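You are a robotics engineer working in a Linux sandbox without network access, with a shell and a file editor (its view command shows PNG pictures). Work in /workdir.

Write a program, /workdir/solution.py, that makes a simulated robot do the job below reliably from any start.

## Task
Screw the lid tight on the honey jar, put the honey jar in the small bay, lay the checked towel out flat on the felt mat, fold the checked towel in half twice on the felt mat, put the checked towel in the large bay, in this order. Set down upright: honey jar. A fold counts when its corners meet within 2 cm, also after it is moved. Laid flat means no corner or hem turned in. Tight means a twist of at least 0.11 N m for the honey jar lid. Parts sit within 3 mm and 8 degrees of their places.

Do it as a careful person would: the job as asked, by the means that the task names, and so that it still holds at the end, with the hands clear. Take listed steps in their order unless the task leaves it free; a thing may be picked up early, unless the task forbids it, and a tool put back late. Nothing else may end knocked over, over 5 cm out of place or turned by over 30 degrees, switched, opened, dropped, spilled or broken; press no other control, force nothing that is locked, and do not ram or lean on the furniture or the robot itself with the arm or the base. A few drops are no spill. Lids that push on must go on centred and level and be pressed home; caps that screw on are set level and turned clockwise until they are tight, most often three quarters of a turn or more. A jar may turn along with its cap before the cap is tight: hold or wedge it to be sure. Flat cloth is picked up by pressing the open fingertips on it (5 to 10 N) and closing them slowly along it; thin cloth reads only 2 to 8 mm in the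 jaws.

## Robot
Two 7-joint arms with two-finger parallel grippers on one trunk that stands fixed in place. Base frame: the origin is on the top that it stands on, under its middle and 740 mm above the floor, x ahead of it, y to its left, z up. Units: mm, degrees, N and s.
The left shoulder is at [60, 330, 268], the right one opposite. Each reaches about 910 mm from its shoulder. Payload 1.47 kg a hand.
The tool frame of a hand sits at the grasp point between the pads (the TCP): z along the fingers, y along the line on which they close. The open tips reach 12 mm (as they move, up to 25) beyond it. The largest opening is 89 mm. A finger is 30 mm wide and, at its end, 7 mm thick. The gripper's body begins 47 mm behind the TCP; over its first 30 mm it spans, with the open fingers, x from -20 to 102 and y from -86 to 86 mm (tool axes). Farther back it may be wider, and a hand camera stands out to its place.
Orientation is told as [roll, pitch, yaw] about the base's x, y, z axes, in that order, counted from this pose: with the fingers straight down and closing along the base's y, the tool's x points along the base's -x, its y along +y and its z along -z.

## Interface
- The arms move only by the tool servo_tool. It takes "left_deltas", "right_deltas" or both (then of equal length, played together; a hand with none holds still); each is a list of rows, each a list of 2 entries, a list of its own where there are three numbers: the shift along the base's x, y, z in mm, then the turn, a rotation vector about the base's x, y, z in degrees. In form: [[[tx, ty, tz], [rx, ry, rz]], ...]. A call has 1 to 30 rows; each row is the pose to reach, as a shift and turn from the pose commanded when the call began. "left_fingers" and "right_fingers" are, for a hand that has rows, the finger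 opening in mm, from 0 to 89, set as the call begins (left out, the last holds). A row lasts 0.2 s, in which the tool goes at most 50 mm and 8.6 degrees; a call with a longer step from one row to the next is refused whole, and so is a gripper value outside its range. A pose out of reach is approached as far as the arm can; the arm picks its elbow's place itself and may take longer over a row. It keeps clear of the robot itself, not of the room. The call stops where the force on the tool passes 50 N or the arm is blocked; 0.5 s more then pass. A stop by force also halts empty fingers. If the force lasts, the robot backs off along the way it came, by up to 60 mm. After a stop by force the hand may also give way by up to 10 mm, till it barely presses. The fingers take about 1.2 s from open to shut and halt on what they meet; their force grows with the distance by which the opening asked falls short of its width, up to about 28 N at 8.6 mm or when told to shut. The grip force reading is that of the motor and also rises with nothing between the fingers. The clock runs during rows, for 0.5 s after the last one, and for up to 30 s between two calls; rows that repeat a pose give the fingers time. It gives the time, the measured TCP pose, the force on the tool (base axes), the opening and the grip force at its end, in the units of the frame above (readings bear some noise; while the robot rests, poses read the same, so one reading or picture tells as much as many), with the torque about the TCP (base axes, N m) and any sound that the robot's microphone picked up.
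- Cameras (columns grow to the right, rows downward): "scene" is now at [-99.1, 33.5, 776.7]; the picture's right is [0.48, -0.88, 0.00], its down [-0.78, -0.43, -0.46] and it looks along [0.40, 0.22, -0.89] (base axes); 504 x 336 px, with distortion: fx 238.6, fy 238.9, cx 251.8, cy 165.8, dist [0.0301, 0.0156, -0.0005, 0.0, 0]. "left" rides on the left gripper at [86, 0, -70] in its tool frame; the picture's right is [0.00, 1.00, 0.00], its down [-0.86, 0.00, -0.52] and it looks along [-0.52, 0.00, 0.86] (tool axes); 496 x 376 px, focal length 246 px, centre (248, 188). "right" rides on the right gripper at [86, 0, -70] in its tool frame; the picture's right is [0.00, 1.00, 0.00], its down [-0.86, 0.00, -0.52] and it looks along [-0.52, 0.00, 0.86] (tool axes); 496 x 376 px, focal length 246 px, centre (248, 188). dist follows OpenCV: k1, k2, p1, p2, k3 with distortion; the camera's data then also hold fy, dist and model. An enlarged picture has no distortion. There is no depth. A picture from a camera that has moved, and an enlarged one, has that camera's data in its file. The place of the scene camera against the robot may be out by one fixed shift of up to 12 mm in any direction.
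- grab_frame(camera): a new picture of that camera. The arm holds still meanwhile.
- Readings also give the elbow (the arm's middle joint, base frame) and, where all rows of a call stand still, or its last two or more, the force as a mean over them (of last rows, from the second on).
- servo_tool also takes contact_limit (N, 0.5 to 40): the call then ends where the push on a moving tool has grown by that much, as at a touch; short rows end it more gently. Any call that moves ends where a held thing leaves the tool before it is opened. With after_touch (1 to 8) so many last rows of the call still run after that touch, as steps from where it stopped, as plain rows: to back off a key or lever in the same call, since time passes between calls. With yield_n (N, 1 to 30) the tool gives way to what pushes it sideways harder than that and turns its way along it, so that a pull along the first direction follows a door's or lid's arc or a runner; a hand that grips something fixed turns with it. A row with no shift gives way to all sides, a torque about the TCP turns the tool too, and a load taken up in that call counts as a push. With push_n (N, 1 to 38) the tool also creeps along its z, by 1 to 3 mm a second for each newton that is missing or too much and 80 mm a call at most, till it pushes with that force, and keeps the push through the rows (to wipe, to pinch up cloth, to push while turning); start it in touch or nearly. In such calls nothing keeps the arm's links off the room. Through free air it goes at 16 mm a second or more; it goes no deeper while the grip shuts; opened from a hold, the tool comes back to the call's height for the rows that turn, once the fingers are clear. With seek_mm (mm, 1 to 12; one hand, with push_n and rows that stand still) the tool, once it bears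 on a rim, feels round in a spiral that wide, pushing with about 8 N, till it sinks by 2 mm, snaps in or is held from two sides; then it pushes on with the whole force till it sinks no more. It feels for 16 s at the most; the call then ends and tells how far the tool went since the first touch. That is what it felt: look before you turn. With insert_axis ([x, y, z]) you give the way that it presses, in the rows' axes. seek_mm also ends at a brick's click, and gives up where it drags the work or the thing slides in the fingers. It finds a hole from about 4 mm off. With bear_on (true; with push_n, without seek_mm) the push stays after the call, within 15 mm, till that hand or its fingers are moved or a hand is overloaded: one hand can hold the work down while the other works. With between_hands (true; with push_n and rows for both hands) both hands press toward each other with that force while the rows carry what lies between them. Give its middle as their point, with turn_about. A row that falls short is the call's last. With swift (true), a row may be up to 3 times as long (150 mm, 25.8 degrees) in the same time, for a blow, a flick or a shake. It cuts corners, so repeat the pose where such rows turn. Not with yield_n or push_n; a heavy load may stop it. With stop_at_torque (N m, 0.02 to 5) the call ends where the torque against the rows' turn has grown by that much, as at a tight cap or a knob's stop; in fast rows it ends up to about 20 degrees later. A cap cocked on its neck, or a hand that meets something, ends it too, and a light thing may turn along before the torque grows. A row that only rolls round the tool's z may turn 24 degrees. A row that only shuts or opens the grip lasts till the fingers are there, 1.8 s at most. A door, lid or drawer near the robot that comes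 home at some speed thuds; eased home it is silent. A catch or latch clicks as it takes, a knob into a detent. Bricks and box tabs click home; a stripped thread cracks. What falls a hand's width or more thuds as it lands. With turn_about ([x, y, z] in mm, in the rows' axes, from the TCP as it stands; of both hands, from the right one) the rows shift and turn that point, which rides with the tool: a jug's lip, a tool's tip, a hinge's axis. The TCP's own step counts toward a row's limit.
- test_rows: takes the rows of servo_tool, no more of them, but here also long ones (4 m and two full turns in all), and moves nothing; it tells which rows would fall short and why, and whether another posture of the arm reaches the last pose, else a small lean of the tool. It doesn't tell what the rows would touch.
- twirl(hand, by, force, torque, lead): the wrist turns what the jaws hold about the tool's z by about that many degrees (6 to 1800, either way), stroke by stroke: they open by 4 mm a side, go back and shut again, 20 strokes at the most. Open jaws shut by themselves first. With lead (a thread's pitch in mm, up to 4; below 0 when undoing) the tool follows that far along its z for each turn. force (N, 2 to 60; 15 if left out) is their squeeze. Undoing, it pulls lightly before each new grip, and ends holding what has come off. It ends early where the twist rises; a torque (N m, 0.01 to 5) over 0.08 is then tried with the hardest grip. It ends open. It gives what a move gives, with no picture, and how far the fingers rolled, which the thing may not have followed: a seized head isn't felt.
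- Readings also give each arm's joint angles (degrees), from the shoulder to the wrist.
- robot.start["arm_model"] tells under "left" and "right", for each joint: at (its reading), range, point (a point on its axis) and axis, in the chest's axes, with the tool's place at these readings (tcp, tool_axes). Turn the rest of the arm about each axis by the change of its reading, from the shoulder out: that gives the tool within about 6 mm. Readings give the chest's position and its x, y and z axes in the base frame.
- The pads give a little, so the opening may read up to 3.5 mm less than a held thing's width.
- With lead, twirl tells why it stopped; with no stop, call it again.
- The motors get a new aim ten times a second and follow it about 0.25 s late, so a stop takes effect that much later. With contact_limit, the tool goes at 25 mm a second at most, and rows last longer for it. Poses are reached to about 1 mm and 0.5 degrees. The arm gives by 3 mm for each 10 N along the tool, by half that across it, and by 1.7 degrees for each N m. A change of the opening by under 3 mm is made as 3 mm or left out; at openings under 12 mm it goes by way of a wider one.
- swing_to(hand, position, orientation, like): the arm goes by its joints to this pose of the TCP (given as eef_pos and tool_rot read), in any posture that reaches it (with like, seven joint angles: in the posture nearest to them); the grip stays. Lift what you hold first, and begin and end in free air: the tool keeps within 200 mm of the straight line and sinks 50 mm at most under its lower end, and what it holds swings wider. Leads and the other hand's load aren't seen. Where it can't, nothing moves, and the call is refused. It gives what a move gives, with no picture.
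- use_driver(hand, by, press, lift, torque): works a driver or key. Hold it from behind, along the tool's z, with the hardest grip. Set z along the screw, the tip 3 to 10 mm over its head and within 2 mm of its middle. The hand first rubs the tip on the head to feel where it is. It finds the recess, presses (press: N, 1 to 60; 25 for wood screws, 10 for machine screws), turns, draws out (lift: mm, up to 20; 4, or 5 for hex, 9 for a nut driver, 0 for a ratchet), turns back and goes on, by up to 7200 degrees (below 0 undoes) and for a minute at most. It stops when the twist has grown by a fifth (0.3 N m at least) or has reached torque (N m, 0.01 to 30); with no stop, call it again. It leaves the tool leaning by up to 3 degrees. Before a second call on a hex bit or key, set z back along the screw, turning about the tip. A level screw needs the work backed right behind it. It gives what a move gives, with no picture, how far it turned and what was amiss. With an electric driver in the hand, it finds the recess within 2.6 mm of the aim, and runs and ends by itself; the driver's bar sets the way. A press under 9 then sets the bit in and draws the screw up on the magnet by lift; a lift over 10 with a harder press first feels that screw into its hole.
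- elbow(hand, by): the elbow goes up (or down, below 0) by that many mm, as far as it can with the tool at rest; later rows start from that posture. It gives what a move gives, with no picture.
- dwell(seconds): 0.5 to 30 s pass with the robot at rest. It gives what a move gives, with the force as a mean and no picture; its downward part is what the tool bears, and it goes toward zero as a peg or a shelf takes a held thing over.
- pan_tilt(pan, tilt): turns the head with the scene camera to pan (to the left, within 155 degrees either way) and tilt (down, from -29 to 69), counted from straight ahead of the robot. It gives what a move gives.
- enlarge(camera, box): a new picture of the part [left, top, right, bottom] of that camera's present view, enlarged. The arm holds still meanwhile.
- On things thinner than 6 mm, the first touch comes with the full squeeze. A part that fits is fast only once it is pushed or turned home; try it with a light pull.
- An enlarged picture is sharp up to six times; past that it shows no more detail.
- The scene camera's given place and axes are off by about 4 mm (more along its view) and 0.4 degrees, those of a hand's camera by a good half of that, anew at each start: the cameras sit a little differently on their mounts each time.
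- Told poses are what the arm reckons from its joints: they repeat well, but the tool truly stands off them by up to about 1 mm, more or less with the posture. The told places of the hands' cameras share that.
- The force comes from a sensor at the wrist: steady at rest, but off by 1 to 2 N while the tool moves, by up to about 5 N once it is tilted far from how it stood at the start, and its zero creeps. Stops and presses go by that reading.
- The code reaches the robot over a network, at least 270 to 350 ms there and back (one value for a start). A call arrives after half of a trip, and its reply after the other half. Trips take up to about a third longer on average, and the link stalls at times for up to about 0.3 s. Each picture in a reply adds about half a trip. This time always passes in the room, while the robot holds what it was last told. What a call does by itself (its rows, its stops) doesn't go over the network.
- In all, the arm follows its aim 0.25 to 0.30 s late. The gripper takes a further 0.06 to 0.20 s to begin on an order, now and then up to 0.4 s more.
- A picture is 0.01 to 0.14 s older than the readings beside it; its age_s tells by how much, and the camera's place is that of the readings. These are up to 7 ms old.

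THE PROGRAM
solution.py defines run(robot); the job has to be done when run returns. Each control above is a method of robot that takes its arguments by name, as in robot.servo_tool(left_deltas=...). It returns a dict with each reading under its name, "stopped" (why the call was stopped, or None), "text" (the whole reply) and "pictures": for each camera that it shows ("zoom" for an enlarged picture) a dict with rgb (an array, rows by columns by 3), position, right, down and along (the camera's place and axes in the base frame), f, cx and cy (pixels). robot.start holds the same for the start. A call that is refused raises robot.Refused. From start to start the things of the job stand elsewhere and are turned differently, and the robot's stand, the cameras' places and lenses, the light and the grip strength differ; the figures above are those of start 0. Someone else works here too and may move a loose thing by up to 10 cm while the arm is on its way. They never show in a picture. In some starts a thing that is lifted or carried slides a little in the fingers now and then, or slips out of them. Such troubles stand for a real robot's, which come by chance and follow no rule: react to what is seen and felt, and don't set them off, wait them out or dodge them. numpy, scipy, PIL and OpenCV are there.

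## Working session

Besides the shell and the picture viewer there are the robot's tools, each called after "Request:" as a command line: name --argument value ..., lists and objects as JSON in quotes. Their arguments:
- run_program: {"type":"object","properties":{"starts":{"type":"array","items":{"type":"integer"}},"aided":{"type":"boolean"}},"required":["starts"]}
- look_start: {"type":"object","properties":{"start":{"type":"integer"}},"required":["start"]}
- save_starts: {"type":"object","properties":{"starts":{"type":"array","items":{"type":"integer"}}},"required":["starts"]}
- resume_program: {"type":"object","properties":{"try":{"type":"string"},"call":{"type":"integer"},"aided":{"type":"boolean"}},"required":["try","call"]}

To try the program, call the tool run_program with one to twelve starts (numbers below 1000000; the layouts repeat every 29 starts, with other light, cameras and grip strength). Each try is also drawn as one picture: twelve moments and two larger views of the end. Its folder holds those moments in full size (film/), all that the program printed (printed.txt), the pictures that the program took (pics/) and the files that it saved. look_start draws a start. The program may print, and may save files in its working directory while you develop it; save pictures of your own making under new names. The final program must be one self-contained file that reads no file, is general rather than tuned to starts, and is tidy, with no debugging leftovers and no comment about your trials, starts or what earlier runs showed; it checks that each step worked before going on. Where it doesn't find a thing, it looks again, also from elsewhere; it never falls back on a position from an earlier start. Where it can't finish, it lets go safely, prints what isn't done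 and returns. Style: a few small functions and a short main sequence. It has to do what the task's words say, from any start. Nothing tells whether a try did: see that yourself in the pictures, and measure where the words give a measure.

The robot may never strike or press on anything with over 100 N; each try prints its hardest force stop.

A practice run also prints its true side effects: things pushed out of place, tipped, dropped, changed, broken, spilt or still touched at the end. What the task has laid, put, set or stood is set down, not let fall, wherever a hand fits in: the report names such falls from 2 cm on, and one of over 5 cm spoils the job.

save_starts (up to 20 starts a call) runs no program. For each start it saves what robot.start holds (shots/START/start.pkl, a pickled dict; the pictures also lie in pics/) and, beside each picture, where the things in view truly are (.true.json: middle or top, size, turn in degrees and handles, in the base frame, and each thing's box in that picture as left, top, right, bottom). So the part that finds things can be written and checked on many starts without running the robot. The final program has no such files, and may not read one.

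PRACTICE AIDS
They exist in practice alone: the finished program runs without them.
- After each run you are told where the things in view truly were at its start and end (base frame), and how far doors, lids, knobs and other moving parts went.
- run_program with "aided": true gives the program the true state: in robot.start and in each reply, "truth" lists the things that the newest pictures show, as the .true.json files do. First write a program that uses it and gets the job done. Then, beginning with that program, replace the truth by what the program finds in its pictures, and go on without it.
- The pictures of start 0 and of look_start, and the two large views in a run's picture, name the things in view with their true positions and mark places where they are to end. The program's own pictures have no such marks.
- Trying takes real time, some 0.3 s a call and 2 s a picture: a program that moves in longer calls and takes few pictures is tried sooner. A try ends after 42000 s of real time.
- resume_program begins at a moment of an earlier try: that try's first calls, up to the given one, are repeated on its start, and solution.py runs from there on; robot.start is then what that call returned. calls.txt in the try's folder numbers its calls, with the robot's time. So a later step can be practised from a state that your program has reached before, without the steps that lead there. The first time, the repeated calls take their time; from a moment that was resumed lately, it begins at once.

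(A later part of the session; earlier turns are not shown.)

```bash
cd /workdir; ls; wc -l src/*.py; cat solution.py; cat dev.py
```

```text
__pycache__
dev.py
kin.py
lib.py
mont.py
pics
runs
shots
solution.py
src
start0
tmp
vis.py
  211 src/a_motion.py
  219 src/b_vision.py
   62 src/c_moves.py
  203 src/d_jar.py
  138 src/e_cloth.py
  256 src/f_towel.py
   40 src/g_main.py
 1129 total
import sys,os,traceback;sys.path.insert(0,'/workdir');sys.path.insert(0,'/workdir/tmp')
import dev, numpy as np
def run(robot):
    M=dev.load();spy=dev.Spy(robot);rig=M.Rig(spy)
    M.print=lambda *a:(print(*a),spy.log('>>>',*a))
    try:
        if robot.start['time']>1:
            import exp1;exp1.go(M,rig,spy);return
        mat,tray=M.survey(rig)
        jar=M.close_jar(rig,mat)
        tray=M.stow_jar(rig,tray,jar)
    except M.Trouble as t:
        M.print('TROUBLE',t,[f.name for f in traceback.extract_tb(t.__traceback__)][1:])
"""development harness: builds the program from src/ and logs every call"""
import sys, glob, time, json, numpy as np, cv2, os
np.set_printoptions(precision=1,suppress=True,linewidth=200)
def build(files=None):
    files=files or sorted(glob.glob('/workdir/src/*.py'))
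    return '\n\n'.join(open(f).read().strip('\n')+'\n' for f in files)
def load():
    import types
    src=build();open('built.py','w').write(src)
    m=types.ModuleType('built');exec(compile(src,os.path.abspath('built.py'),'exec'),m.__dict__);return m
class Spy:
    def __init__(s,robot):
        s.r=robot;s.start=robot.start;s.Refused=robot.Refused;s.f=open('log.txt','w');s.n=0;s.t0=time.time();s.truth={};s.last={}
        s.note(robot.start);s.s=dict(robot.start)
    def note(s,o):
        for t in o.get('truth',[]): s.truth[t['name']]=t
    def log(s,*a): print(*a,file=s.f,flush=True)
    def __getattr__(s,name):
        def f(**k):
            s.n+=1
            fr=sys._getframe(1);who=[]
            while fr and len(who)<2:
                if fr.f_code.co_name not in('call','move','go','grip','swing','picture','f','<lambda>'):who.append(fr.f_code.co_name)
                fr=fr.f_back
            try:o=getattr(s.r,name)(**k)
            except s.Refused as e:
                s.log(s.n,name,who,'REFUSED',e,{a:b for a,b in k.items() if 'deltas' not in a});raise
            s.note(o);s.s.update(o)
            hs=[h for h in('left','right') if h+'_deltas' in k or k.get('hand')==h]
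            opt=' '.join(f'{a}={b}' for a,b in k.items() if a not in('left_deltas','right_deltas','position','orientation','like','hand'))
            s.log(f"#{s.n} t={s.s.get('time',0):.1f} r={time.time()-s.t0:.0f} {name} {'<'.join(who)} {opt}")
            if name!='test_rows':
              for h in hs:
                g=lambda n:np.array(o[h+'_'+n])
                s.log(f"      {h[0]} {g('eef_pos')} {g('tool_rot').round().astype(int)} F{g('force')} T{o[h+'_ft_torque']} w={o[h+'_gripper_width']}/{o[h+'_grasp_force']} el{g('elbow').round().astype(int)} j7={int(g('joint angles')[6])}")
            for l in o['text'].split('\n'):
                if not l.startswith(('time','left_','right_','chest','head pan','taken','left joints','right joints','stops so')) and 'f, cx' not in l and 'changed by as much' not in l: s.log('      !',l)
            for n,t in s.truth.items():
                if n=='checked towel': d=f"{np.array(t['own_corners']).astype(int).tolist()} open={t['lies_open']} top={t['top_z']:.0f}"
                else: d=f"{np.array(t.get('centre',t.get('top'))).astype(int).tolist()} yaw={t['yaw']:.0f} tilt={t.get('tilt')}"
                if s.last.get(n)!=d and n!='candle': s.log('      *',n,d)
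                s.last[n]=d
            for c,p in o.get('pictures',{}).items():
                os.makedirs('my',exist_ok=True)
                cv2.imwrite(f'my/{s.n:03d}_{c}.png',p['rgb'][...,::-1])
                json.dump({**{a:(b.tolist() if hasattr(b,'tolist') else b) for a,b in p.items() if a!='rgb'},'truth':s.truth,'who':who,'state':{a:b for a,b in s.s.items() if a.startswith(('left_','right_'))}},open(f'my/{s.n:03d}_{c}.json','w'))
            return o
        return f
```

```bash
cd /workdir; cat src/a_motion.py src/c_moves.py
```

```text
"""Close the honey jar, stow it, then spread, fold and stow the checked towel."""
import cv2
import numpy as np
from scipy.spatial.transform import Rotation

HANDS = ("left", "right")
OTHER = {"left": "right", "right": "left"}
SIDE = {"left": 1, "right": -1}
SHOULDER = {hand: np.array([60.0, 330.0 * SIDE[hand], 268.0]) for hand in HANDS}
UPPER_ARM, FOREARM, WRIST_OFFSET, HAND_LENGTH = 297.6, 351.0, 76.0, 247.0
FINGER_REACH, FINGER_HALF_WIDTH = 24.5, 15.0
FINGERS_DOWN = np.diag([-1.0, 1.0, -1.0])
OPEN = 89
PEDESTALS = [(SHOULDER[hand][:2], 67, 0, 340) for hand in HANDS] + [(np.array([15.0, 0.0]), 85, 0, 340)]
FINGER_IN_VIEW = np.array([[0, 376], [0, 325], [55, 305], [118, 216], [158, 216], [170, 275], [145, 376]])

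LID_WIDTH, LID_HEIGHT, LID_ON_JAR, JAR_HEIGHT, HONEY_LEVEL = 49.0, 12.0, 65.5, 62.0, 56.0
TOWEL_SIZE = (300.0, 450.0)
MAT_SIZE, MAT_TOP = (410.0, 550.0), 3.0
TRAY_SIZE, TRAY_HEIGHT, TRAY_FLOOR = (400.0, 244.0), 40.0, 6.0
TRAY_DIVIDER, SMALL_BAY, LARGE_BAY = 107.0, 152.0, -45.0


class Trouble(Exception):
    """A step did not work."""


# ---------------------------------------------------------------- poses
# A pose is [x, y, z, tilt about x, tilt about y, yaw]: the hand points down,
# turns by the yaw, and is then tilted by that rotation vector.

def unit(v):
    return np.asarray(v, float) / max(np.linalg.norm(v), 1e-9)


def heading(v):
    return np.degrees(np.arctan2(v[1], v[0]))


def direction(angle):
    return np.array([np.cos(np.radians(angle)), np.sin(np.radians(angle))])


def bearing(hand, point):
    return heading(np.asarray(point[:2]) - SHOULDER[hand][:2])


def radius(hand, point):
    return np.linalg.norm(np.asarray(point[:2]) - SHOULDER[hand][:2])


def rotation(pose):
    tilt = Rotation.from_rotvec([pose[3], pose[4], 0], degrees=True)
    return tilt * Rotation.from_euler("z", pose[5], degrees=True)


def tool_axes(pose):
    return rotation(pose).as_matrix() @ FINGERS_DOWN


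def placed(pose, xy=None, z=None):
    """The pose moved to another place or height, turned as before."""
    pose = np.array(pose, float)
    if xy is not None:
        pose[:2] = xy[:2]
    if z is not None:
        pose[2] = z
    return pose


def across(v):
    return np.array([-v[1], v[0]])


def yaw_along(line, about):
    """The yaw nearest to `about` at which the fingers close across the line."""
    return about + (heading(line) - about + 90) % 180 - 90


def reach(hand, point, yaw, axis=None, lean=0):
    """A pose at the point, tilted about the axis no further from `lean` than the arm needs.

    The wrist must be neither too near the shoulder nor too far from it, and the
    elbow must stay ahead of the wall behind the robot.
    """
    out = np.append(direction(bearing(hand, point)), 0)
    axis = np.array([out[1], -out[0], 0]) if axis is None else np.append(axis[:2], 0)
    angles = np.arange(-60.0, 61.0)
    along = Rotation.from_rotvec(np.outer(angles, axis), degrees=True).apply([0, 0, -1])
    offset = out - (along @ out)[:, None] * along
    offset /= np.linalg.norm(offset, axis=1, keepdims=True)
    wrist = np.asarray(point) - HAND_LENGTH * along - WRIST_OFFSET * offset - SHOULDER[hand]
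    span, level = np.linalg.norm(wrist, axis=1), np.hypot(wrist[:, 0], wrist[:, 1])
    bend = np.arccos(np.clip((UPPER_ARM**2 + span**2 - FOREARM**2) / (2 * UPPER_ARM * span), -1, 1))
    rise = np.arctan2(wrist[:, 2], level) + bend
    elbow_x = SHOULDER[hand][0] + UPPER_ARM * np.cos(rise) * wrist[:, 0] / np.maximum(level, 1)
    strain = np.maximum(0, 165 - span) + np.maximum(0, span - 620) + np.maximum(0, -55 - elbow_x)
    strain += np.maximum(0, 100 - wrist @ out)
    angle = angles[np.argmin(strain + 0.05 * np.abs(angles - lean))]
    return np.array([*point, *(angle * axis[:2]), yaw], float)


def touching_point(pose):
    """Where on the finger ends, in the tool's axes, a hand in this pose bears on the table."""
    slant = np.clip(tool_axes(pose)[2, 0] / 0.3, -1, 1)
    return np.array([-0.6 * FINGER_HALF_WIDTH * slant, 0, FINGER_REACH])


def tip_offset(pose, point=None):
    """From the TCP to that point of the finger ends, taken at their lowest height."""
    axes = tool_axes(pose)
    offset = axes @ (touching_point(pose) if point is None else point)
    offset[2] = FINGER_REACH * axes[2, 2] - FINGER_HALF_WIDTH * abs(axes[2, 0])
    return offset


def tips_at(pose, xy, z, point=None):
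    """The pose shifted so that the finger ends come to this place and height."""
    return np.append(np.append(xy, z) - tip_offset(pose, point), pose[3:])


# ---------------------------------------------------------------- the robot

class Rig:
    """The robot with its latest readings, moved by absolute poses."""

    def __init__(self, robot):
        self.robot = robot
        self.state = dict(robot.start)
        self.taken = {}  # hand: the pose in which it took the jar or the lid
        self.pinched = {}  # hand: the point of its finger ends that holds the towel

    def call(self, name, **args):
        try:
            reply = getattr(self.robot, name)(**args)
        except self.robot.Refused as refusal:
            raise Trouble(f"{name} was refused: {refusal}")
        self.state.update(reply)
        return reply

    def read(self, hand, name):
        return np.array(self.state[f"{hand}_{name}"], float)

    def width(self, hand):
        return self.state[f"{hand}_gripper_width"]

    def pose(self, hand):
        point = self.read(hand, "eef_pos")
        turn = Rotation.from_euler("xyz", self.read(hand, "tool_rot"), degrees=True)
        up = turn.apply([0, 0, 1])
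        axis = unit(np.cross([0, 0, 1], up))
        tilt = Rotation.from_rotvec(axis * np.arccos(np.clip(up[2], -1, 1)))
        yaw = heading((tilt.inv() * turn).apply([1, 0, 0]))
        wound = bearing(hand, point) + 180 + SIDE[hand] * self.read(hand, "joint angles")[6]
        yaw = wound + (yaw - wound + 180) % 360 - 180
        return np.array([*point, *tilt.as_rotvec(degrees=True)[:2], yaw])

    def move(self, ways, fingers=None, step=45, turn=8, rest=0, may_stop=False, **options):
        """Take each hand through its list of poses, in step with the other."""
        rows = {hand: [self.pose(hand)] for hand in ways}
        for goals in zip(*ways.values()):
            gaps = [goal - rows[hand][-1] for hand, goal in zip(ways, goals)]
            count = max(max(np.linalg.norm(g[:3]) / step, np.linalg.norm(g[3:]) / turn) for g in gaps)
            for hand, goal in zip(ways, goals):
                rows[hand] += list(np.linspace(rows[hand][-1], goal, int(count) + 2)[1:])
        for hand in ways:
            rows[hand] += rows[hand][-1:] * rest
        for first in range(0, len(next(iter(rows.values()))) - 1, 30):
            args = {f"{hand}_fingers": width for hand, width in (fingers or {}).items()}
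            for hand in ways:
                base, *poses = rows[hand][first:first + 31]
                args[f"{hand}_deltas"] = [self.row(base, pose) for pose in poses]
            stopped = self.call("servo_tool", **args, **options)["stopped"]
            if stopped and not may_stop:
                raise Trouble(stopped)
            if stopped:
                return stopped
        return None

    @staticmethod
    def row(base, pose):
        turn = (rotation(pose) * rotation(base).inv()).as_rotvec(degrees=True)
        return [(pose[:3] - base[:3]).tolist(), turn.tolist()]

    def go(self, hand, *poses, fingers=None, **options):
        return self.move({hand: poses}, None if fingers is None else {hand: fingers}, **options)

    def grip(self, hands, width, rows=1, **options):
        """Set the opening with the hands at rest."""
        for hand in hands:
            options[f"{hand}_deltas"] = [[[0, 0, 0], [0, 0, 0]]] * rows
            options[f"{hand}_fingers"] = width
        self.call("servo_tool", **options)

    def swing(self, hand, pose, like=None):
        """Go to the pose by the joints, ending with the elbow up unless told otherwise."""
        angle = bearing(hand, pose)
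        like = like or [-SIDE[hand] * angle, 0, 0, 130, 0, 60, SIDE[hand] * (pose[5] - angle - 180)]
        reply = self.call("swing_to", hand=hand, position=pose[:3].tolist(), like=[float(a) for a in like],
                          orientation=rotation(pose).as_euler("xyz", degrees=True).tolist())
        if reply["stopped"]:
            raise Trouble(reply["stopped"])

    def picture(self, hand):
        picture = self.call("grab_frame", camera=hand)["pictures"][hand]
        return dict(picture, fingers=[FINGER_IN_VIEW, FINGER_IN_VIEW * [-1, 1] + [picture["rgb"].shape[1], 0]])

    def overview(self):
        """The table between the arms, as the head sees it."""
        self.call("pan_tilt", pan=0, tilt=60)
        return dict(self.call("enlarge", camera="scene", box=[156, 102, 348, 230])["pictures"]["zoom"], fingers=[])
# ---------------------------------------------------------------- getting about

CLEAR_HEIGHT = 140


def withdraw(rig, hand):
    """Draw the hand back along its fingers until it is above the things on the table."""
    pose = rig.pose(hand)
    back = -tool_axes(pose)[:, 2]
    if pose[2] < CLEAR_HEIGHT - 10:
        rig.go(hand, pose + np.append(back * (CLEAR_HEIGHT - pose[2]) / max(back[2], 0.7), [0, 0, 0]))


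def travel(rig, hand, pose):
    """Bring the empty hand, wide open, to a pose above the table."""
    withdraw(rig, hand)
    gap = pose - rig.pose(hand)
    if np.linalg.norm(gap[:3]) < 200 and np.linalg.norm(gap[3:]) < 50:
        rig.go(hand, pose, fingers=OPEN)
        return
    rig.swing(hand, pose)
    if rig.width(hand) < OPEN - 2:
        rig.grip([hand], OPEN)


def park(rig, hand):
    point = [340, 580 * SIDE[hand], 250]
    if np.linalg.norm(rig.pose(hand)[:3] - point) > 20:
        travel(rig, hand, reach(hand, point, bearing(hand, point) + 180))


def look(rig, hand, xy, z, yaw=None):
    travel(rig, hand, reach(hand, [*xy[:2], z], bearing(hand, xy) + 180 if yaw is None else yaw))
    return rig.picture(hand)


def search(rig, hand, name, finder, viewpoints):
    """Look from one viewpoint after another until the finder sees the thing."""
    for x, y, z, yaw in viewpoints:
        found = finder(look(rig, hand, (x, y), z, yaw))
        if found is not None:
            return found
    raise Trouble(f"the {name} was not found")


def lower(rig, hand, pose, force):
    """Go gently to the pose or to the first touch, and tell the height reached."""
    rig.go(hand, pose, contact_limit=force, may_stop=True)
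    return rig.pose(hand)[2]


def survey(rig):
    """Find the mat and the tray."""
    park(rig, "right")
    mat = search(rig, "left", "felt mat", find_mat,
                 [(440, 160, 430, 180), (400, 60, 430, 180), (460, 260, 430, 180), (330, 0, 430, 130)])
    return mat, locate_tray(rig, mat.at(10, 425))


def locate_tray(rig, near):
    shifts = [(120, 0, 400, 180), (160, -60, 430, 180), (60, 60, 400, 230), (100, -150, 430, 150)]
    return search(rig, "left", "tray", find_tray, np.add(shifts, [*near, 0, 0]))
```

```bash
cd /workdir; cat src/b_vision.py
```

```text
# ---------------------------------------------------------------- seeing

def colour_cast(rgb):
    """How much too warm the picture is, judged by its coolest parts: the table and the mat."""
    pixels = cv2.blur(np.float32(rgb), (5, 5))[::3, ::3]
    pixels = pixels[pixels[..., 1] > 60] + 8
    return np.percentile(np.log(pixels[:, 0] / pixels[:, 1]), 10) + 0.22 if len(pixels) else 0.0


class View:
    """A picture redrawn as a map of one level: rows along x, columns along y."""

    def __init__(self, picture, centre, half, z, step=1.0):
        self.step, self.origin = step, np.asarray(centre[:2], float) - half
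        self.z, self.camera = z, np.asarray(picture["position"])
        rows, columns = np.mgrid[:int(2 * half / step), :int(2 * half / step)]
        self.xy = self.origin + step * np.stack([rows, columns], -1)
        ray = np.dstack([self.xy, np.full(rows.shape, z)]) - picture["position"]
        depth = np.maximum(ray @ picture["along"], 1)
        u = np.float32(ray @ picture["right"] / depth * picture["f"] + picture["cx"] - 0.5)
        v = np.float32(ray @ picture["down"] / depth * picture["f"] + picture["cy"] - 0.5)
        clear = np.full(picture["rgb"].shape[:2], 255, np.uint8)
        for finger in picture["fingers"]:
            cv2.fillPoly(clear, [finger], 0)
        self.seen = cv2.remap(clear, u, v, cv2.INTER_LINEAR) == 255
        self.rgb = cv2.remap(np.float32(picture["rgb"]), u, v, cv2.INTER_LINEAR, borderMode=cv2.BORDER_REPLICATE)
        logs = np.log(cv2.GaussianBlur(self.rgb, (0, 0), 1.0 / step) + 8)
        cast = colour_cast(picture["rgb"])
        self.red = logs[..., 0] - logs[..., 1] - cast
        self.blue = logs[..., 2] - logs[..., 1] + 0.6 * cast

    def outline(self, mask):
        """The points round the largest patch of the mask, or None."""
        contours, _ = cv2.findContours(np.uint8(mask), cv2.RETR_EXTERNAL, cv2.CHAIN_APPROX_NONE)
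        if not contours:
            return None
        return self.origin + self.step * max(contours, key=cv2.contourArea)[:, 0, ::-1]

    def opened(self, mask, size):
        """The mask without what is narrower than the size."""
        brush = np.ones((round(size / self.step) | 1,) * 2, np.uint8)
        return cv2.morphologyEx(np.uint8(mask), cv2.MORPH_OPEN, brush) > 0

    def within(self, polygon):
        mask = np.zeros(self.seen.shape, np.uint8)
        cv2.fillConvexPoly(mask, np.int32(np.round((polygon - self.origin) / self.step))[:, ::-1], 1)
        return mask > 0

    def sight(self, height):
        """Where the camera's lines of sight to the map pass that height."""
        return self.xy + (self.camera[:2] - self.xy) * (height - self.z) / (self.camera[2] - self.z)

    def behind(self, columns):
        """What is seen through upright columns, each given by its middle, radius, bottom and top."""
        mask = np.zeros(self.seen.shape, bool)
        for centre, size, bottom, top in columns:
            low, high = self.sight(bottom), self.sight(min(top, self.camera[2] - 1))
            share = ((centre - low) * (high - low)).sum(-1) / np.maximum(((high - low) ** 2).sum(-1), 1e-6)
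            mask |= np.linalg.norm(low + np.clip(share, 0, 1)[..., None] * (high - low) - centre, axis=-1) < size
        return mask

    def mean_round(self, layer, size):
        brush = cv2.getStructuringElement(cv2.MORPH_ELLIPSE, (round(size / self.step) | 1,) * 2)
        return cv2.filter2D(np.float32(layer), -1, brush / brush.sum())


class Box:
    """A rectangle on the table, its first axis pointing away from the robot, its second to the left."""

    def __init__(self, points):
        corners = cv2.boxPoints(cv2.minAreaRect(np.float32(points))).astype(float)
        ahead = max(np.roll(corners, 1, 0) - corners, key=lambda side: unit(side)[0])
        self.axes = np.array([unit(ahead), direction(heading(ahead) + 90)])
        self.centre = corners.mean(0)
        self.size = np.ptp(corners @ self.axes.T, axis=0)

    def at(self, ahead, left):
        return self.centre + np.array([ahead, left]) @ self.axes

    def local(self, points):
        return (np.asarray(points)[..., :2] - self.centre) @ self.axes.T

    def measures(self, size, slack):
        return np.abs(np.sort(self.size) - np.sort(size)).max() < slack


def lid_match(picture, near, half, z):
    """How well a gold circle of the lid's size shows at this height, and the middle of its top."""
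    view = View(picture, near, half + 35, z, 0.5 if half < 150 else 1.0)
    smooth = cv2.GaussianBlur(view.rgb, (0, 0), 0.6 / view.step)
    dx, dy = np.gradient(smooth, view.step, axis=(0, 1))
    edge = ((dx + 1j * dy) ** 2).sum(-1) / ((dx**2 + dy**2).sum(-1) + 60)
    span = np.arange(-30, 30.1, view.step)
    spoke = span[:, None] + 1j * span
    ring = np.exp(-0.5 * ((np.abs(spoke) - LID_WIDTH / 2) / 0.6) ** 2)
    ring = ring / ring.sum() * np.exp(2j * np.angle(spoke))
    roundness = cv2.filter2D(edge.real, -1, ring.real) + cv2.filter2D(edge.imag, -1, ring.imag)
    roundness *= view.mean_round((view.red > -0.1) & (view.red < 0.3), 40) > 0.75
    best = np.unravel_index(roundness.argmax(), roundness.shape)
    return roundness[best], np.append(view.xy[best], z)


def find_lid(picture, near, half, levels=(LID_HEIGHT, LID_ON_JAR)):
    """The middle of the lid's top, at the level where it shows best, or None."""
    score, top = max((lid_match(picture, near, half, z) for z in levels), key=lambda match: match[0] - match[1][2] / 900)
    return top if score > 0.62 else None


def find_jar(picture, near, half, lid=None):
    """Roughly the middle of the standing jar, open or closed, or None. A lid elsewhere is left out."""
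    filled, crowded = [], []
    for z in (6, 22, 38, 54):
        view = View(picture, near, half + 60, z, 1.0 if half < 150 else 2.0)
        warm = np.clip((view.red + 0.17) / 0.16, 0, 1) * (view.seen & ~view.behind(PEDESTALS + lid_column(lid)))
        filled.append(view.mean_round(warm * table_area(view), 48))
        crowded.append(view.mean_round(np.maximum(warm, ~view.seen), 110))
    score = np.min(filled, 0) * (np.mean(crowded, 0) < 0.55)
    best = np.unravel_index(score.argmax(), score.shape)
    summit = (score > score[best] - 0.08) & (np.linalg.norm(view.xy - view.xy[best], axis=-1) < 25)
    return view.xy[summit].mean(0) if score[best] > 0.6 else None


def find_honey(picture, near, lid):
    """The middle of the honey that shows through the jar's mouth, or None."""
    view = View(picture, near, 50, HONEY_LEVEL, 0.5)
    amber = np.where(view.seen & (view.red > 0.15) & ~view.behind(lid_column(lid)), view.red - view.blue, 0)
    core = view.mean_round(amber, 16)
    close = np.linalg.norm(view.xy - view.xy[np.unravel_index(core.argmax(), core.shape)], axis=-1) < 28
    patch = view.opened(close & (amber > 0.72 * core.max()), 5)
    return view.xy[patch].mean(0) if core.max() > 1.0 and 400 < patch.sum() * view.step**2 < 1700 else None


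def lid_column(top):
    return [] if top is None else [(top[:2], LID_WIDTH / 2 + 7, top[2] - LID_HEIGHT - 4, top[2] + 4)]


def table_area(view):
    """Where the table and the mat lie, with all that is on them."""
    bare = view.opened(view.seen & (view.red < -0.08) & (view.rgb[..., 1] > 50), 12)
    _, labels, stats, _ = cv2.connectedComponentsWithStats(np.uint8(bare))
    wide = bare & (stats[labels, cv2.CC_STAT_AREA] * view.step**2 > 4000)
    return view.within(cv2.convexHull(np.float32(view.xy[wide]))[:, 0]) if wide.any() else wide


def find_mat(picture):
    view = View(picture, picture["position"], 750, MAT_TOP, 1.5)
    outline = view.outline(view.opened(view.seen & (view.red < -0.08) & (view.blue < -0.07), 10))
    mat = None if outline is None else Box(outline)
    return mat if mat and mat.measures(MAT_SIZE, 25) else None


def find_tray(picture):
    """The tray's rim, with its first axis pointing to the end that has the small bay."""
    view = View(picture, picture["position"], 500, TRAY_HEIGHT)
    outline = view.outline(view.opened(view.seen & table_area(view) & (view.red > 0) & (view.blue < -0.2), 9))
    tray = None if outline is None else Box(outline)
    if not tray or not tray.measures(TRAY_SIZE, 14):
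        return None
    if tray.size[1] > tray.size[0]:
        tray.axes = np.array([tray.axes[1], -tray.axes[0]])
    along, across = np.moveaxis(tray.local(view.xy), -1, 0)
    ridges = np.abs(np.dstack(np.gradient(cv2.GaussianBlur(view.rgb[..., 1], (0, 0), 2))) @ tray.axes[0])
    ends = [ridges[(np.abs(along - end * TRAY_DIVIDER) < 20) & (np.abs(across) < 80)].mean() for end in (1, -1)]
    tray.axes *= np.sign(ends[0] - ends[1])
    return tray


def find_towel(picture, tray, near, half, z=MAT_TOP):
    """The towel's outline on the table, or None."""
    view = View(picture, near, half, z, 1.0 if half < 250 else 1.5)
    cloth = view.seen & table_area(view) & (view.red > -0.06) & ~view.behind(PEDESTALS)
    for height in (0, TRAY_HEIGHT / 2, TRAY_HEIGHT):
        cloth &= (np.abs(tray.local(view.sight(height))) > np.array(TRAY_SIZE) / 2 + 10).any(-1)
    _, labels = cv2.connectedComponents(np.uint8(view.opened(cloth, 3)))
    striped = np.bincount(labels[cloth & (view.red > 0.3)], minlength=labels.max() + 1) * view.step**2 > 150
    return view.outline(striped[labels] & (labels > 0))


def sides_from(outline, toward, start, end):
    """The outline's furthest point that way, and its stretches between these distances from it."""
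    ring = np.roll(outline, -np.argmax(outline @ toward), axis=0)
    sides = []
    for way in (ring, ring[::-1]):
        gone = np.maximum.accumulate(np.linalg.norm(way - ring[0], axis=1))
        sides.append(way[(gone >= min(start, gone[-1] / 2)) & (gone <= end)])
    return ring[0], sides


def tip_of(outline, toward):
    """The outline's furthest point that way, and the directions of the two sides that leave it."""
    tip, sides = sides_from(outline, toward, 20, 60)
    return tip, [unit(side[-1] - tip) for side in sides]


def corner_of(outline, toward):
    """Where the two sides at the outline's furthest point that way meet, and how much cloth is missing there."""
    tip, sides = sides_from(outline, toward, 50, 110)
    normals = np.array([across(unit(side[-1] - side[0])) for side in sides])
    if abs(np.linalg.det(normals)) < 0.7:
        return tip, 100.0
    corner = np.linalg.solve(normals, [normal @ side.mean(0) for normal, side in zip(normals, sides)])
    return corner, np.linalg.norm(outline - corner, axis=1).min()


def upper_flap(picture, outline):
    """Of the two flaps of a towel laid down by its diagonal: the hand on the upper one's side, and its tip."""
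    flaps = {hand: tip_of(outline, np.array([1, 0.5 * SIDE[hand]])) for hand in HANDS}
    left, right = flaps["left"][0], flaps["right"][0]
    between = outline[(outline[:, 1] < left[1]) & (outline[:, 1] > right[1]) & (outline[:, 0] > min(left[0], right[0]) - 120)]
    if left[1] - right[1] < 80 or not len(between):
        return ("left" if left[1] + right[1] > 0 else "right"), max(left, right, key=lambda tip: tip[0])
    view = View(picture, between[between[:, 0].argmin()] - [48, 0], 32, MAT_TOP)
    slope = np.dstack(np.gradient(view.red))
    strength = np.linalg.norm(slope, axis=-1) + 1e-9
    # Where the flaps overlap, the stripes run along the hems of the upper one.
    agreement = lambda hand: sum((strength**2 * np.exp(-(slope @ side / strength / 0.2) ** 2)).sum() for side in flaps[hand][1])
    hand = max(HANDS, key=agreement)
    print("flaps", left, right, [round(agreement(h), 1) for h in HANDS])
    return hand, flaps[hand][0]
```

```bash
cd /workdir; cat src/d_jar.py src/e_cloth.py
```

```text
# ---------------------------------------------------------------- the jar

LID_LOOSE, LID_TIGHT = 67.0, 64.0
TWIST_WANTED = 0.15
JAR_VIEWPOINTS = [(420, -230, 330, 190), (400, -360, 330, 150), (330, -80, 330, 220), (430, 0, 330, 180)]


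def locate(rig, hand, name, finder, near=None, turn=180):
    """Find the thing, and hover over it until it is seen right under the hand."""
    for first in range(6):
        if near is None:
            viewpoints = np.roll(JAR_VIEWPOINTS, -(first // 2), axis=0)
            near = search(rig, hand, name, lambda picture: finder(picture, (310, -200), 290), viewpoints)
        seen = finder(look(rig, hand, near, CLEAR_HEIGHT, bearing(hand, near) + turn), near, 110)
        if seen is not None and np.linalg.norm(seen[:2] - near[:2]) < 20:
            return seen
        near = seen
    raise Trouble(f"the {name} was not found from close by")


def lid_on_jar(picture, near, half):
    return find_lid(picture, near, half, [LID_ON_JAR])


def holds_jar(rig, hand):
    return 44 < rig.width(hand) < 56


def check_holds(rig, hand, name):
    if not holds_jar(rig, hand):
        raise Trouble(f"the {name} is not in the {hand} hand")


def grasp(rig, hand, name, xy, top, tips):
    """Take a round thing from above, with the finger ends at the given height."""
    pose = reach(hand, [*xy[:2], tips + FINGER_REACH], rig.pose(hand)[5])
    rig.go(hand, tips_at(pose, xy[:2], top + 12), fingers=72)
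    low = tips_at(pose, xy[:2], tips)
    if lower(rig, hand, low, 6) > low[2] + 4:
        raise Trouble(f"the fingers landed on something at the {name}")
    rig.grip([hand], 0)
    check_holds(rig, hand, name)
    rig.taken[hand] = rig.pose(hand)
    return rig.pose(hand)


def set_down(rig, hand, name, pose):
    """Lower the held thing to about this pose, and let go once it stands."""
    rig.go(hand, placed(pose, z=pose[2] + 18))
    check_holds(rig, hand, name)
    lower(rig, hand, placed(pose, z=pose[2] - 10), 2.5)
    open_up(rig, hand)


def open_up(rig, hand):
    rig.grip([hand], 70)
    rig.taken.pop(hand, None)
    withdraw(rig, hand)


def clear_spots(mat):
    """Places beside the mat that suit both arms, the best first."""
    edge = mat.at(0, -MAT_SIZE[1] / 2)[1]
    return [np.array([x, min(edge - 45, -130) - y]) for y in (0, 70, 140) for x in (350, 385, 315)]


def make_room(rig, mat, lid):
    """Find the open jar, and see that the hand can stand upright over it and get at the lid."""
    finder = lambda picture, near, half: find_jar(picture, near, half, lid)
    jar = locate(rig, "right", "jar", finder)
    if radius("right", jar) > 255 and np.linalg.norm(jar - lid[:2]) > 125:
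        return jar
    spot = max(clear_spots(mat), key=lambda spot: min(np.linalg.norm(spot - lid[:2]), 140))
    start = grasp(rig, "right", "jar", jar, JAR_HEIGHT, 22)
    end = placed(start, start[:2] + spot - jar)
    rig.go("right", placed(start, z=start[2] + 25), rest=1)
    rig.go("right", placed(end, z=end[2] + 25), step=30)
    set_down(rig, "right", "jar", end)
    return spot


def aim_lid(rig, held, lid, jar):
    """Carry the lid to the jar, and tell where the jar's mouth is."""
    for _ in range(4):
        shift = np.append(jar - lid[:2] - 25 * tool_axes(held)[:2, 0], 130)
        rig.go("right", held + np.append(shift, [0, 0, 0]))
        check_holds(rig, "right", "lid")
        picture, top = rig.picture("right"), lid + shift
        seen = find_jar(picture, jar, 130, top)
        if seen is None:
            break
        if np.linalg.norm(seen - jar) < 20:
            # The jaws centre the lid, so its seeming offset between them is the camera's error.
            sideways, in_hand = tool_axes(held)[:2, 1], find_lid(picture, top, 10, [top[2]])
            error = 0 if in_hand is None else (in_hand[:2] - rig.pose("right")[:2]) @ sideways
            mouth = find_honey(picture, seen, top)
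            return (seen if mouth is None else mouth) - error * sideways
        jar = seen
    raise Trouble("the jar was not where it had been")


def seat_lid(rig, seat):
    """Lower the lid on the neck and feel for the place where it sinks; tell whether it did."""
    rig.go("right", placed(seat, z=seat[2] + 18))
    if lower(rig, "right", placed(seat, z=seat[2] - 3), 2.5) > seat[2] + 2:
        rig.grip(["right"], 0, rows=3, push_n=6, seek_mm=7, insert_axis=[0, 0, -1])
    check_holds(rig, "right", "lid")
    return abs(rig.pose("right")[2] - seat[2] + 3) < 6


def put_lid_on(rig, mat):
    """Lay the lid on the jar, unless it is there already, and tell where the jar stands."""
    lid = locate(rig, "right", "lid", find_lid)
    if lid[2] == LID_ON_JAR:
        return lid[:2]
    jar = make_room(rig, mat, lid)
    lid = locate(rig, "right", "lid", lambda *view: find_lid(*view, [LID_HEIGHT]), lid)
    held = grasp(rig, "right", "lid", lid, LID_HEIGHT, 1.5)
    rig.go("right", placed(held, held[:2] + 30 * direction(bearing("right", held)), held[2] + 100))
    for _ in range(3):
        jar = aim_lid(rig, held, lid, jar)
        if seat_lid(rig, placed(held, held[:2] + jar - lid[:2], held[2] + LID_LOOSE - LID_HEIGHT)):
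            open_up(rig, "right")
            return jar
        withdraw(rig, "right")
    raise Trouble("the lid did not sink on the neck")


def run_lid_down(rig, jar):
    """Turn the lid down its thread and lift the jar by it."""
    lid = locate(rig, "right", "lid on the jar", lid_on_jar, jar, turn=335)
    empty = rig.read("right", "force")[2]
    grasp(rig, "right", "lid", lid, LID_LOOSE, LID_LOOSE - LID_HEIGHT + 1)
    rig.grip(["right"], 0, rows=2, push_n=4)
    for _ in range(2):
        rig.call("servo_tool", right_deltas=[[[0, 0, 0], [0, 0, -14 * row]] for row in range(1, 11)], push_n=4)
    standing = rig.taken["right"] = rig.pose("right") * [1, 1, 1, 0, 0, 1]
    rig.go("right", placed(standing, z=standing[2] + 10), rest=3)
    if empty - rig.read("right", "force")[2] < 1.1:
        raise Trouble("the lid did not take the thread")
    return standing


def twist(rig):
    rig.grip(["right"], 0, rows=4)
    return rig.read("right", "ft_torque")[2]


def turn_lid_tight(rig):
    """Turn the lid of the jar that the left hand holds until the wrist feels enough twist."""
    check_holds(rig, "left", "jar")
    slack = twist(rig)
    for _ in range(24):
        if rig.read("right", "joint angles")[6] > 152:
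            rig.grip(["right"], 66)
            rig.go("right", rig.pose("right") + [0, 0, 0, 0, 0, 80])
            rig.grip(["right"], 0)
        rig.call("servo_tool", right_deltas=[[[0, 0, -0.03 * row], [0, 0, -3 * row]] for row in range(1, 7)],
                 stop_at_torque=0.13)
        if abs(twist(rig) - slack) > TWIST_WANTED:
            return
    raise Trouble("the lid did not get tight")


def close_jar(rig, mat):
    """Screw the lid on with the right hand while the left holds the jar, and tell where it stands."""
    park(rig, "left")
    standing = run_lid_down(rig, put_lid_on(rig, mat))
    spot = clear_spots(mat)[0]
    rig.go("right", placed(standing, z=105), placed(standing, spot, 105), placed(standing, spot, 205), step=30)
    check_holds(rig, "right", "jar")
    side = np.array([*spot, 150, -89.8, 0, 270])
    beside = placed(side, spot + [0, 120], 210)
    rig.swing("left", beside, like=[35, 10, 0, 145, 115, 79, 23])
    side[5] = beside[5] = yaw_along([0, 1], rig.pose("left")[5])
    try:
        rig.go("left", placed(side, spot + [0, 60]), side, fingers=80)
        rig.grip(["left"], 0)
        turn_lid_tight(rig)
    finally:
        rig.grip(["left"], 80)
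        rig.go("left", placed(side, spot + [0, 60]), beside)
    set_down(rig, "right", "jar", placed(rig.pose("right") * [1, 1, 1, 0, 0, 1], z=standing[2]))
    return spot


def stow_jar(rig, tray, jar):
    """Stand the closed jar in the small bay."""
    park(rig, "right")
    tray = locate_tray(rig, tray.centre)
    bay = tray.at(SMALL_BAY, 0)
    lid = locate(rig, "left", "jar", lid_on_jar, jar)
    start = grasp(rig, "left", "jar", lid, LID_TIGHT, 24)
    end = np.array([*bay, start[2] + TRAY_FLOOR, *start[3:5], yaw_along(tray.axes[0], 180)])
    rig.go("left", placed(start, z=165), rest=1)
    rig.go("left", placed(end, [400, (lid[1] + bay[1]) / 2], 165), placed(end, z=165), rest=1)
    rig.go("left", placed(end, z=end[2] + TRAY_HEIGHT + 5))
    if lower(rig, "left", placed(end, z=end[2] + 18), 3) > end[2] + 22:
        raise Trouble("the jar met something above the bay")
    set_down(rig, "left", "jar", end)
    if find_lid(look(rig, "left", bay, CLEAR_HEIGHT + 20, end[5]), bay, 20, [LID_TIGHT + TRAY_FLOOR]) is None:
        raise Trouble("the jar is not seen standing in the small bay")
    return tray
# ---------------------------------------------------------------- handling cloth

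PINCH_OPENING, PINCH_FORCE, PAD_INSET = 44, 7, 12
LAYER = 1.5
LANE = 320
AHEAD, LEFTWARD = np.eye(2)
VARIANT = {}


def see_towel(rig, mat, tray):
    """The outline of the whole towel, seen from high above the mat."""
    park(rig, "right")
    shifts = [(140, -40, 410, 180), (150, -200, 430, 170), (60, 60, 410, 200)]
    finder = lambda picture: find_towel(picture, tray, mat.at(0, -100), 550)
    return search(rig, "left", "towel", finder, np.add(shifts, [*mat.centre, 0, 0]))


def see_tip(rig, hand, tray, near, toward):
    """Hover by the towel's furthest point that way until it is seen close to the hand; give the outline there."""
    for _ in range(5):
        spot = near + direction(bearing(hand, near)) * max(30, 290 - radius(hand, near))
        outline = find_towel(look(rig, hand, spot, 220), tray, near, 190)
        tip = near - 110 * unit(toward) if outline is None else tip_of(outline, toward)[0]
        if np.linalg.norm(tip - near) < 75:
            return outline
        near = tip
    raise Trouble("no corner of the towel was found")


def holding(hand, point, yaw, pinched=None, axis=None):
    """A pose with the finger ends at the point, turned to the yaw as far as the wrist allows."""
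    yaw = np.clip(yaw, bearing(hand, point) + 15, bearing(hand, point) + 345)
    return tips_at(reach(hand, np.add(point, [0, 0, FINGER_REACH]), yaw, axis), point[:2], point[2], pinched)


def pinching(hand, xy, closing, about=None):
    """The pose in which both finger ends lie on cloth at this place and close that way."""
    yaw = yaw_along(across(closing), bearing(hand, xy) + 180 if about is None else about)
    return holding(hand, [*xy, MAT_TOP + LAYER], yaw, axis=closing)


def tips(rig, hand):
    pose = rig.pose(hand)
    return pose[:3] + tip_offset(pose, rig.pinched[hand])


def span_of(rig):
    return np.linalg.norm(tips(rig, "left") - tips(rig, "right"))


def press(rig, hand, low, opening, force):
    """Come down from above with this opening and bear on the cloth."""
    if np.linalg.norm(low[:2] - rig.pose(hand)[:2]) > 200:
        travel(rig, hand, placed(low, z=CLEAR_HEIGHT))
    rig.go(hand, placed(low, z=low[2] + 75), fingers=opening)
    rig.go(hand, low, step=30)
    rig.grip([hand], opening, rows=3, push_n=force)


def rise(rig, hands, by, **options):
    return rig.move({hand: [rig.pose(hand) + [0, 0, by, 0, 0, 0]] for hand in hands}, step=25, **options)


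def pinch(rig, hand, low, opening=PINCH_OPENING, layers=1):
    """Press the open fingertips on the cloth and close them; tell whether it then hangs on."""
    press(rig, hand, low, opening, PINCH_FORCE)
    rig.grip([hand], 0, rows=2, push_n=PINCH_FORCE)
    rise(rig, [hand], 14, may_stop=True)
    rig.pinched[hand] = touching_point(low)
    if rig.width(hand) < 1.3 * layers:
        release(rig, [hand])
    return hand in rig.pinched


def release(rig, hands, opening=PINCH_OPENING):
    rig.grip(hands, opening, rows=3)
    rise(rig, hands, 45)
    for hand in hands:
        rig.pinched.pop(hand, None)


def pinch_tip(rig, hand, tray, near, toward, ridge):
    """Take hold of the towel's furthest point that way.

    The fingers close along one of its sides, since cloth that is pushed on the bias
    shears instead of buckling; a narrow tip is taken across.
    """
    for attempt in range(4):
        near, sides = tip_of(see_tip(rig, hand, tray, near, toward), toward)
        opening = PINCH_OPENING + 6 * attempt
        closing, other = sorted(sides, key=lambda side: abs(side @ ridge))
        spot = near + closing * (opening / 2 + 9) + across(closing) * np.sign(across(closing) @ other) * PAD_INSET
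        if closing @ other > 0.55 and attempt % 2 == 0:
            closing, spot = across(unit(closing + other)), near + 30 * unit(closing + other)
        if pinch(rig, hand, pinching(hand, spot, closing), opening):
            return
    raise Trouble("the towel's corner could not be pinched")


def check_pinches(rig):
    for hand in rig.pinched:
        if rig.width(hand) < 0.7:
            raise Trouble(f"the towel slipped from the {hand} hand")


def carry(rig, ways, turn=0, **options):
    """Take the finger ends of each hand through its points, turning the hands meanwhile."""
    poses = {}
    for hand, points in ways.items():
        corners = np.array([tips(rig, hand), *points], float)
        shares = np.linspace(0, 1, 3 * len(points) + 1)[1:]
        path = np.stack([np.interp(shares, np.linspace(0, 1, len(corners)), column) for column in corners.T], -1)
        yaw = rig.pose(hand)[5]
        poses[hand] = [holding(hand, point, yaw + turn * share, rig.pinched[hand]) for point, share in zip(path, shares)]
    rig.move(poses, **options)
    check_pinches(rig)


def carry_edge(rig, middles, span, **options):
    """Carry the cloth with the hands side by side, the point between them passing through the middles."""
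    turn = 90 - heading(tips(rig, "left") - tips(rig, "right"))
    ways = {hand: [np.add(middle, [0, SIDE[hand] * span / 2, 0]) for middle in middles] for hand in HANDS}
    carry(rig, ways, turn, **options)


def hang_between(rig, middle, most):
    """Lift the cloth with both hands and draw them apart until it is taut; tell how far apart they got."""
    carry_edge(rig, [middle], min(span_of(rig), most) - 12)
    more = np.array([0, (most - span_of(rig)) / 2, 0, 0, 0, 0])
    rig.move({hand: [rig.pose(hand) + SIDE[hand] * more] for hand in HANDS}, contact_limit=2.5, may_stop=True)
    check_pinches(rig)
    print("span", span_of(rig))
    return span_of(rig)


def drop_end(rig, hand):
    carry(rig, {hand: [[*tips(rig, hand)[:2], 25]]})
    release(rig, [hand])
```

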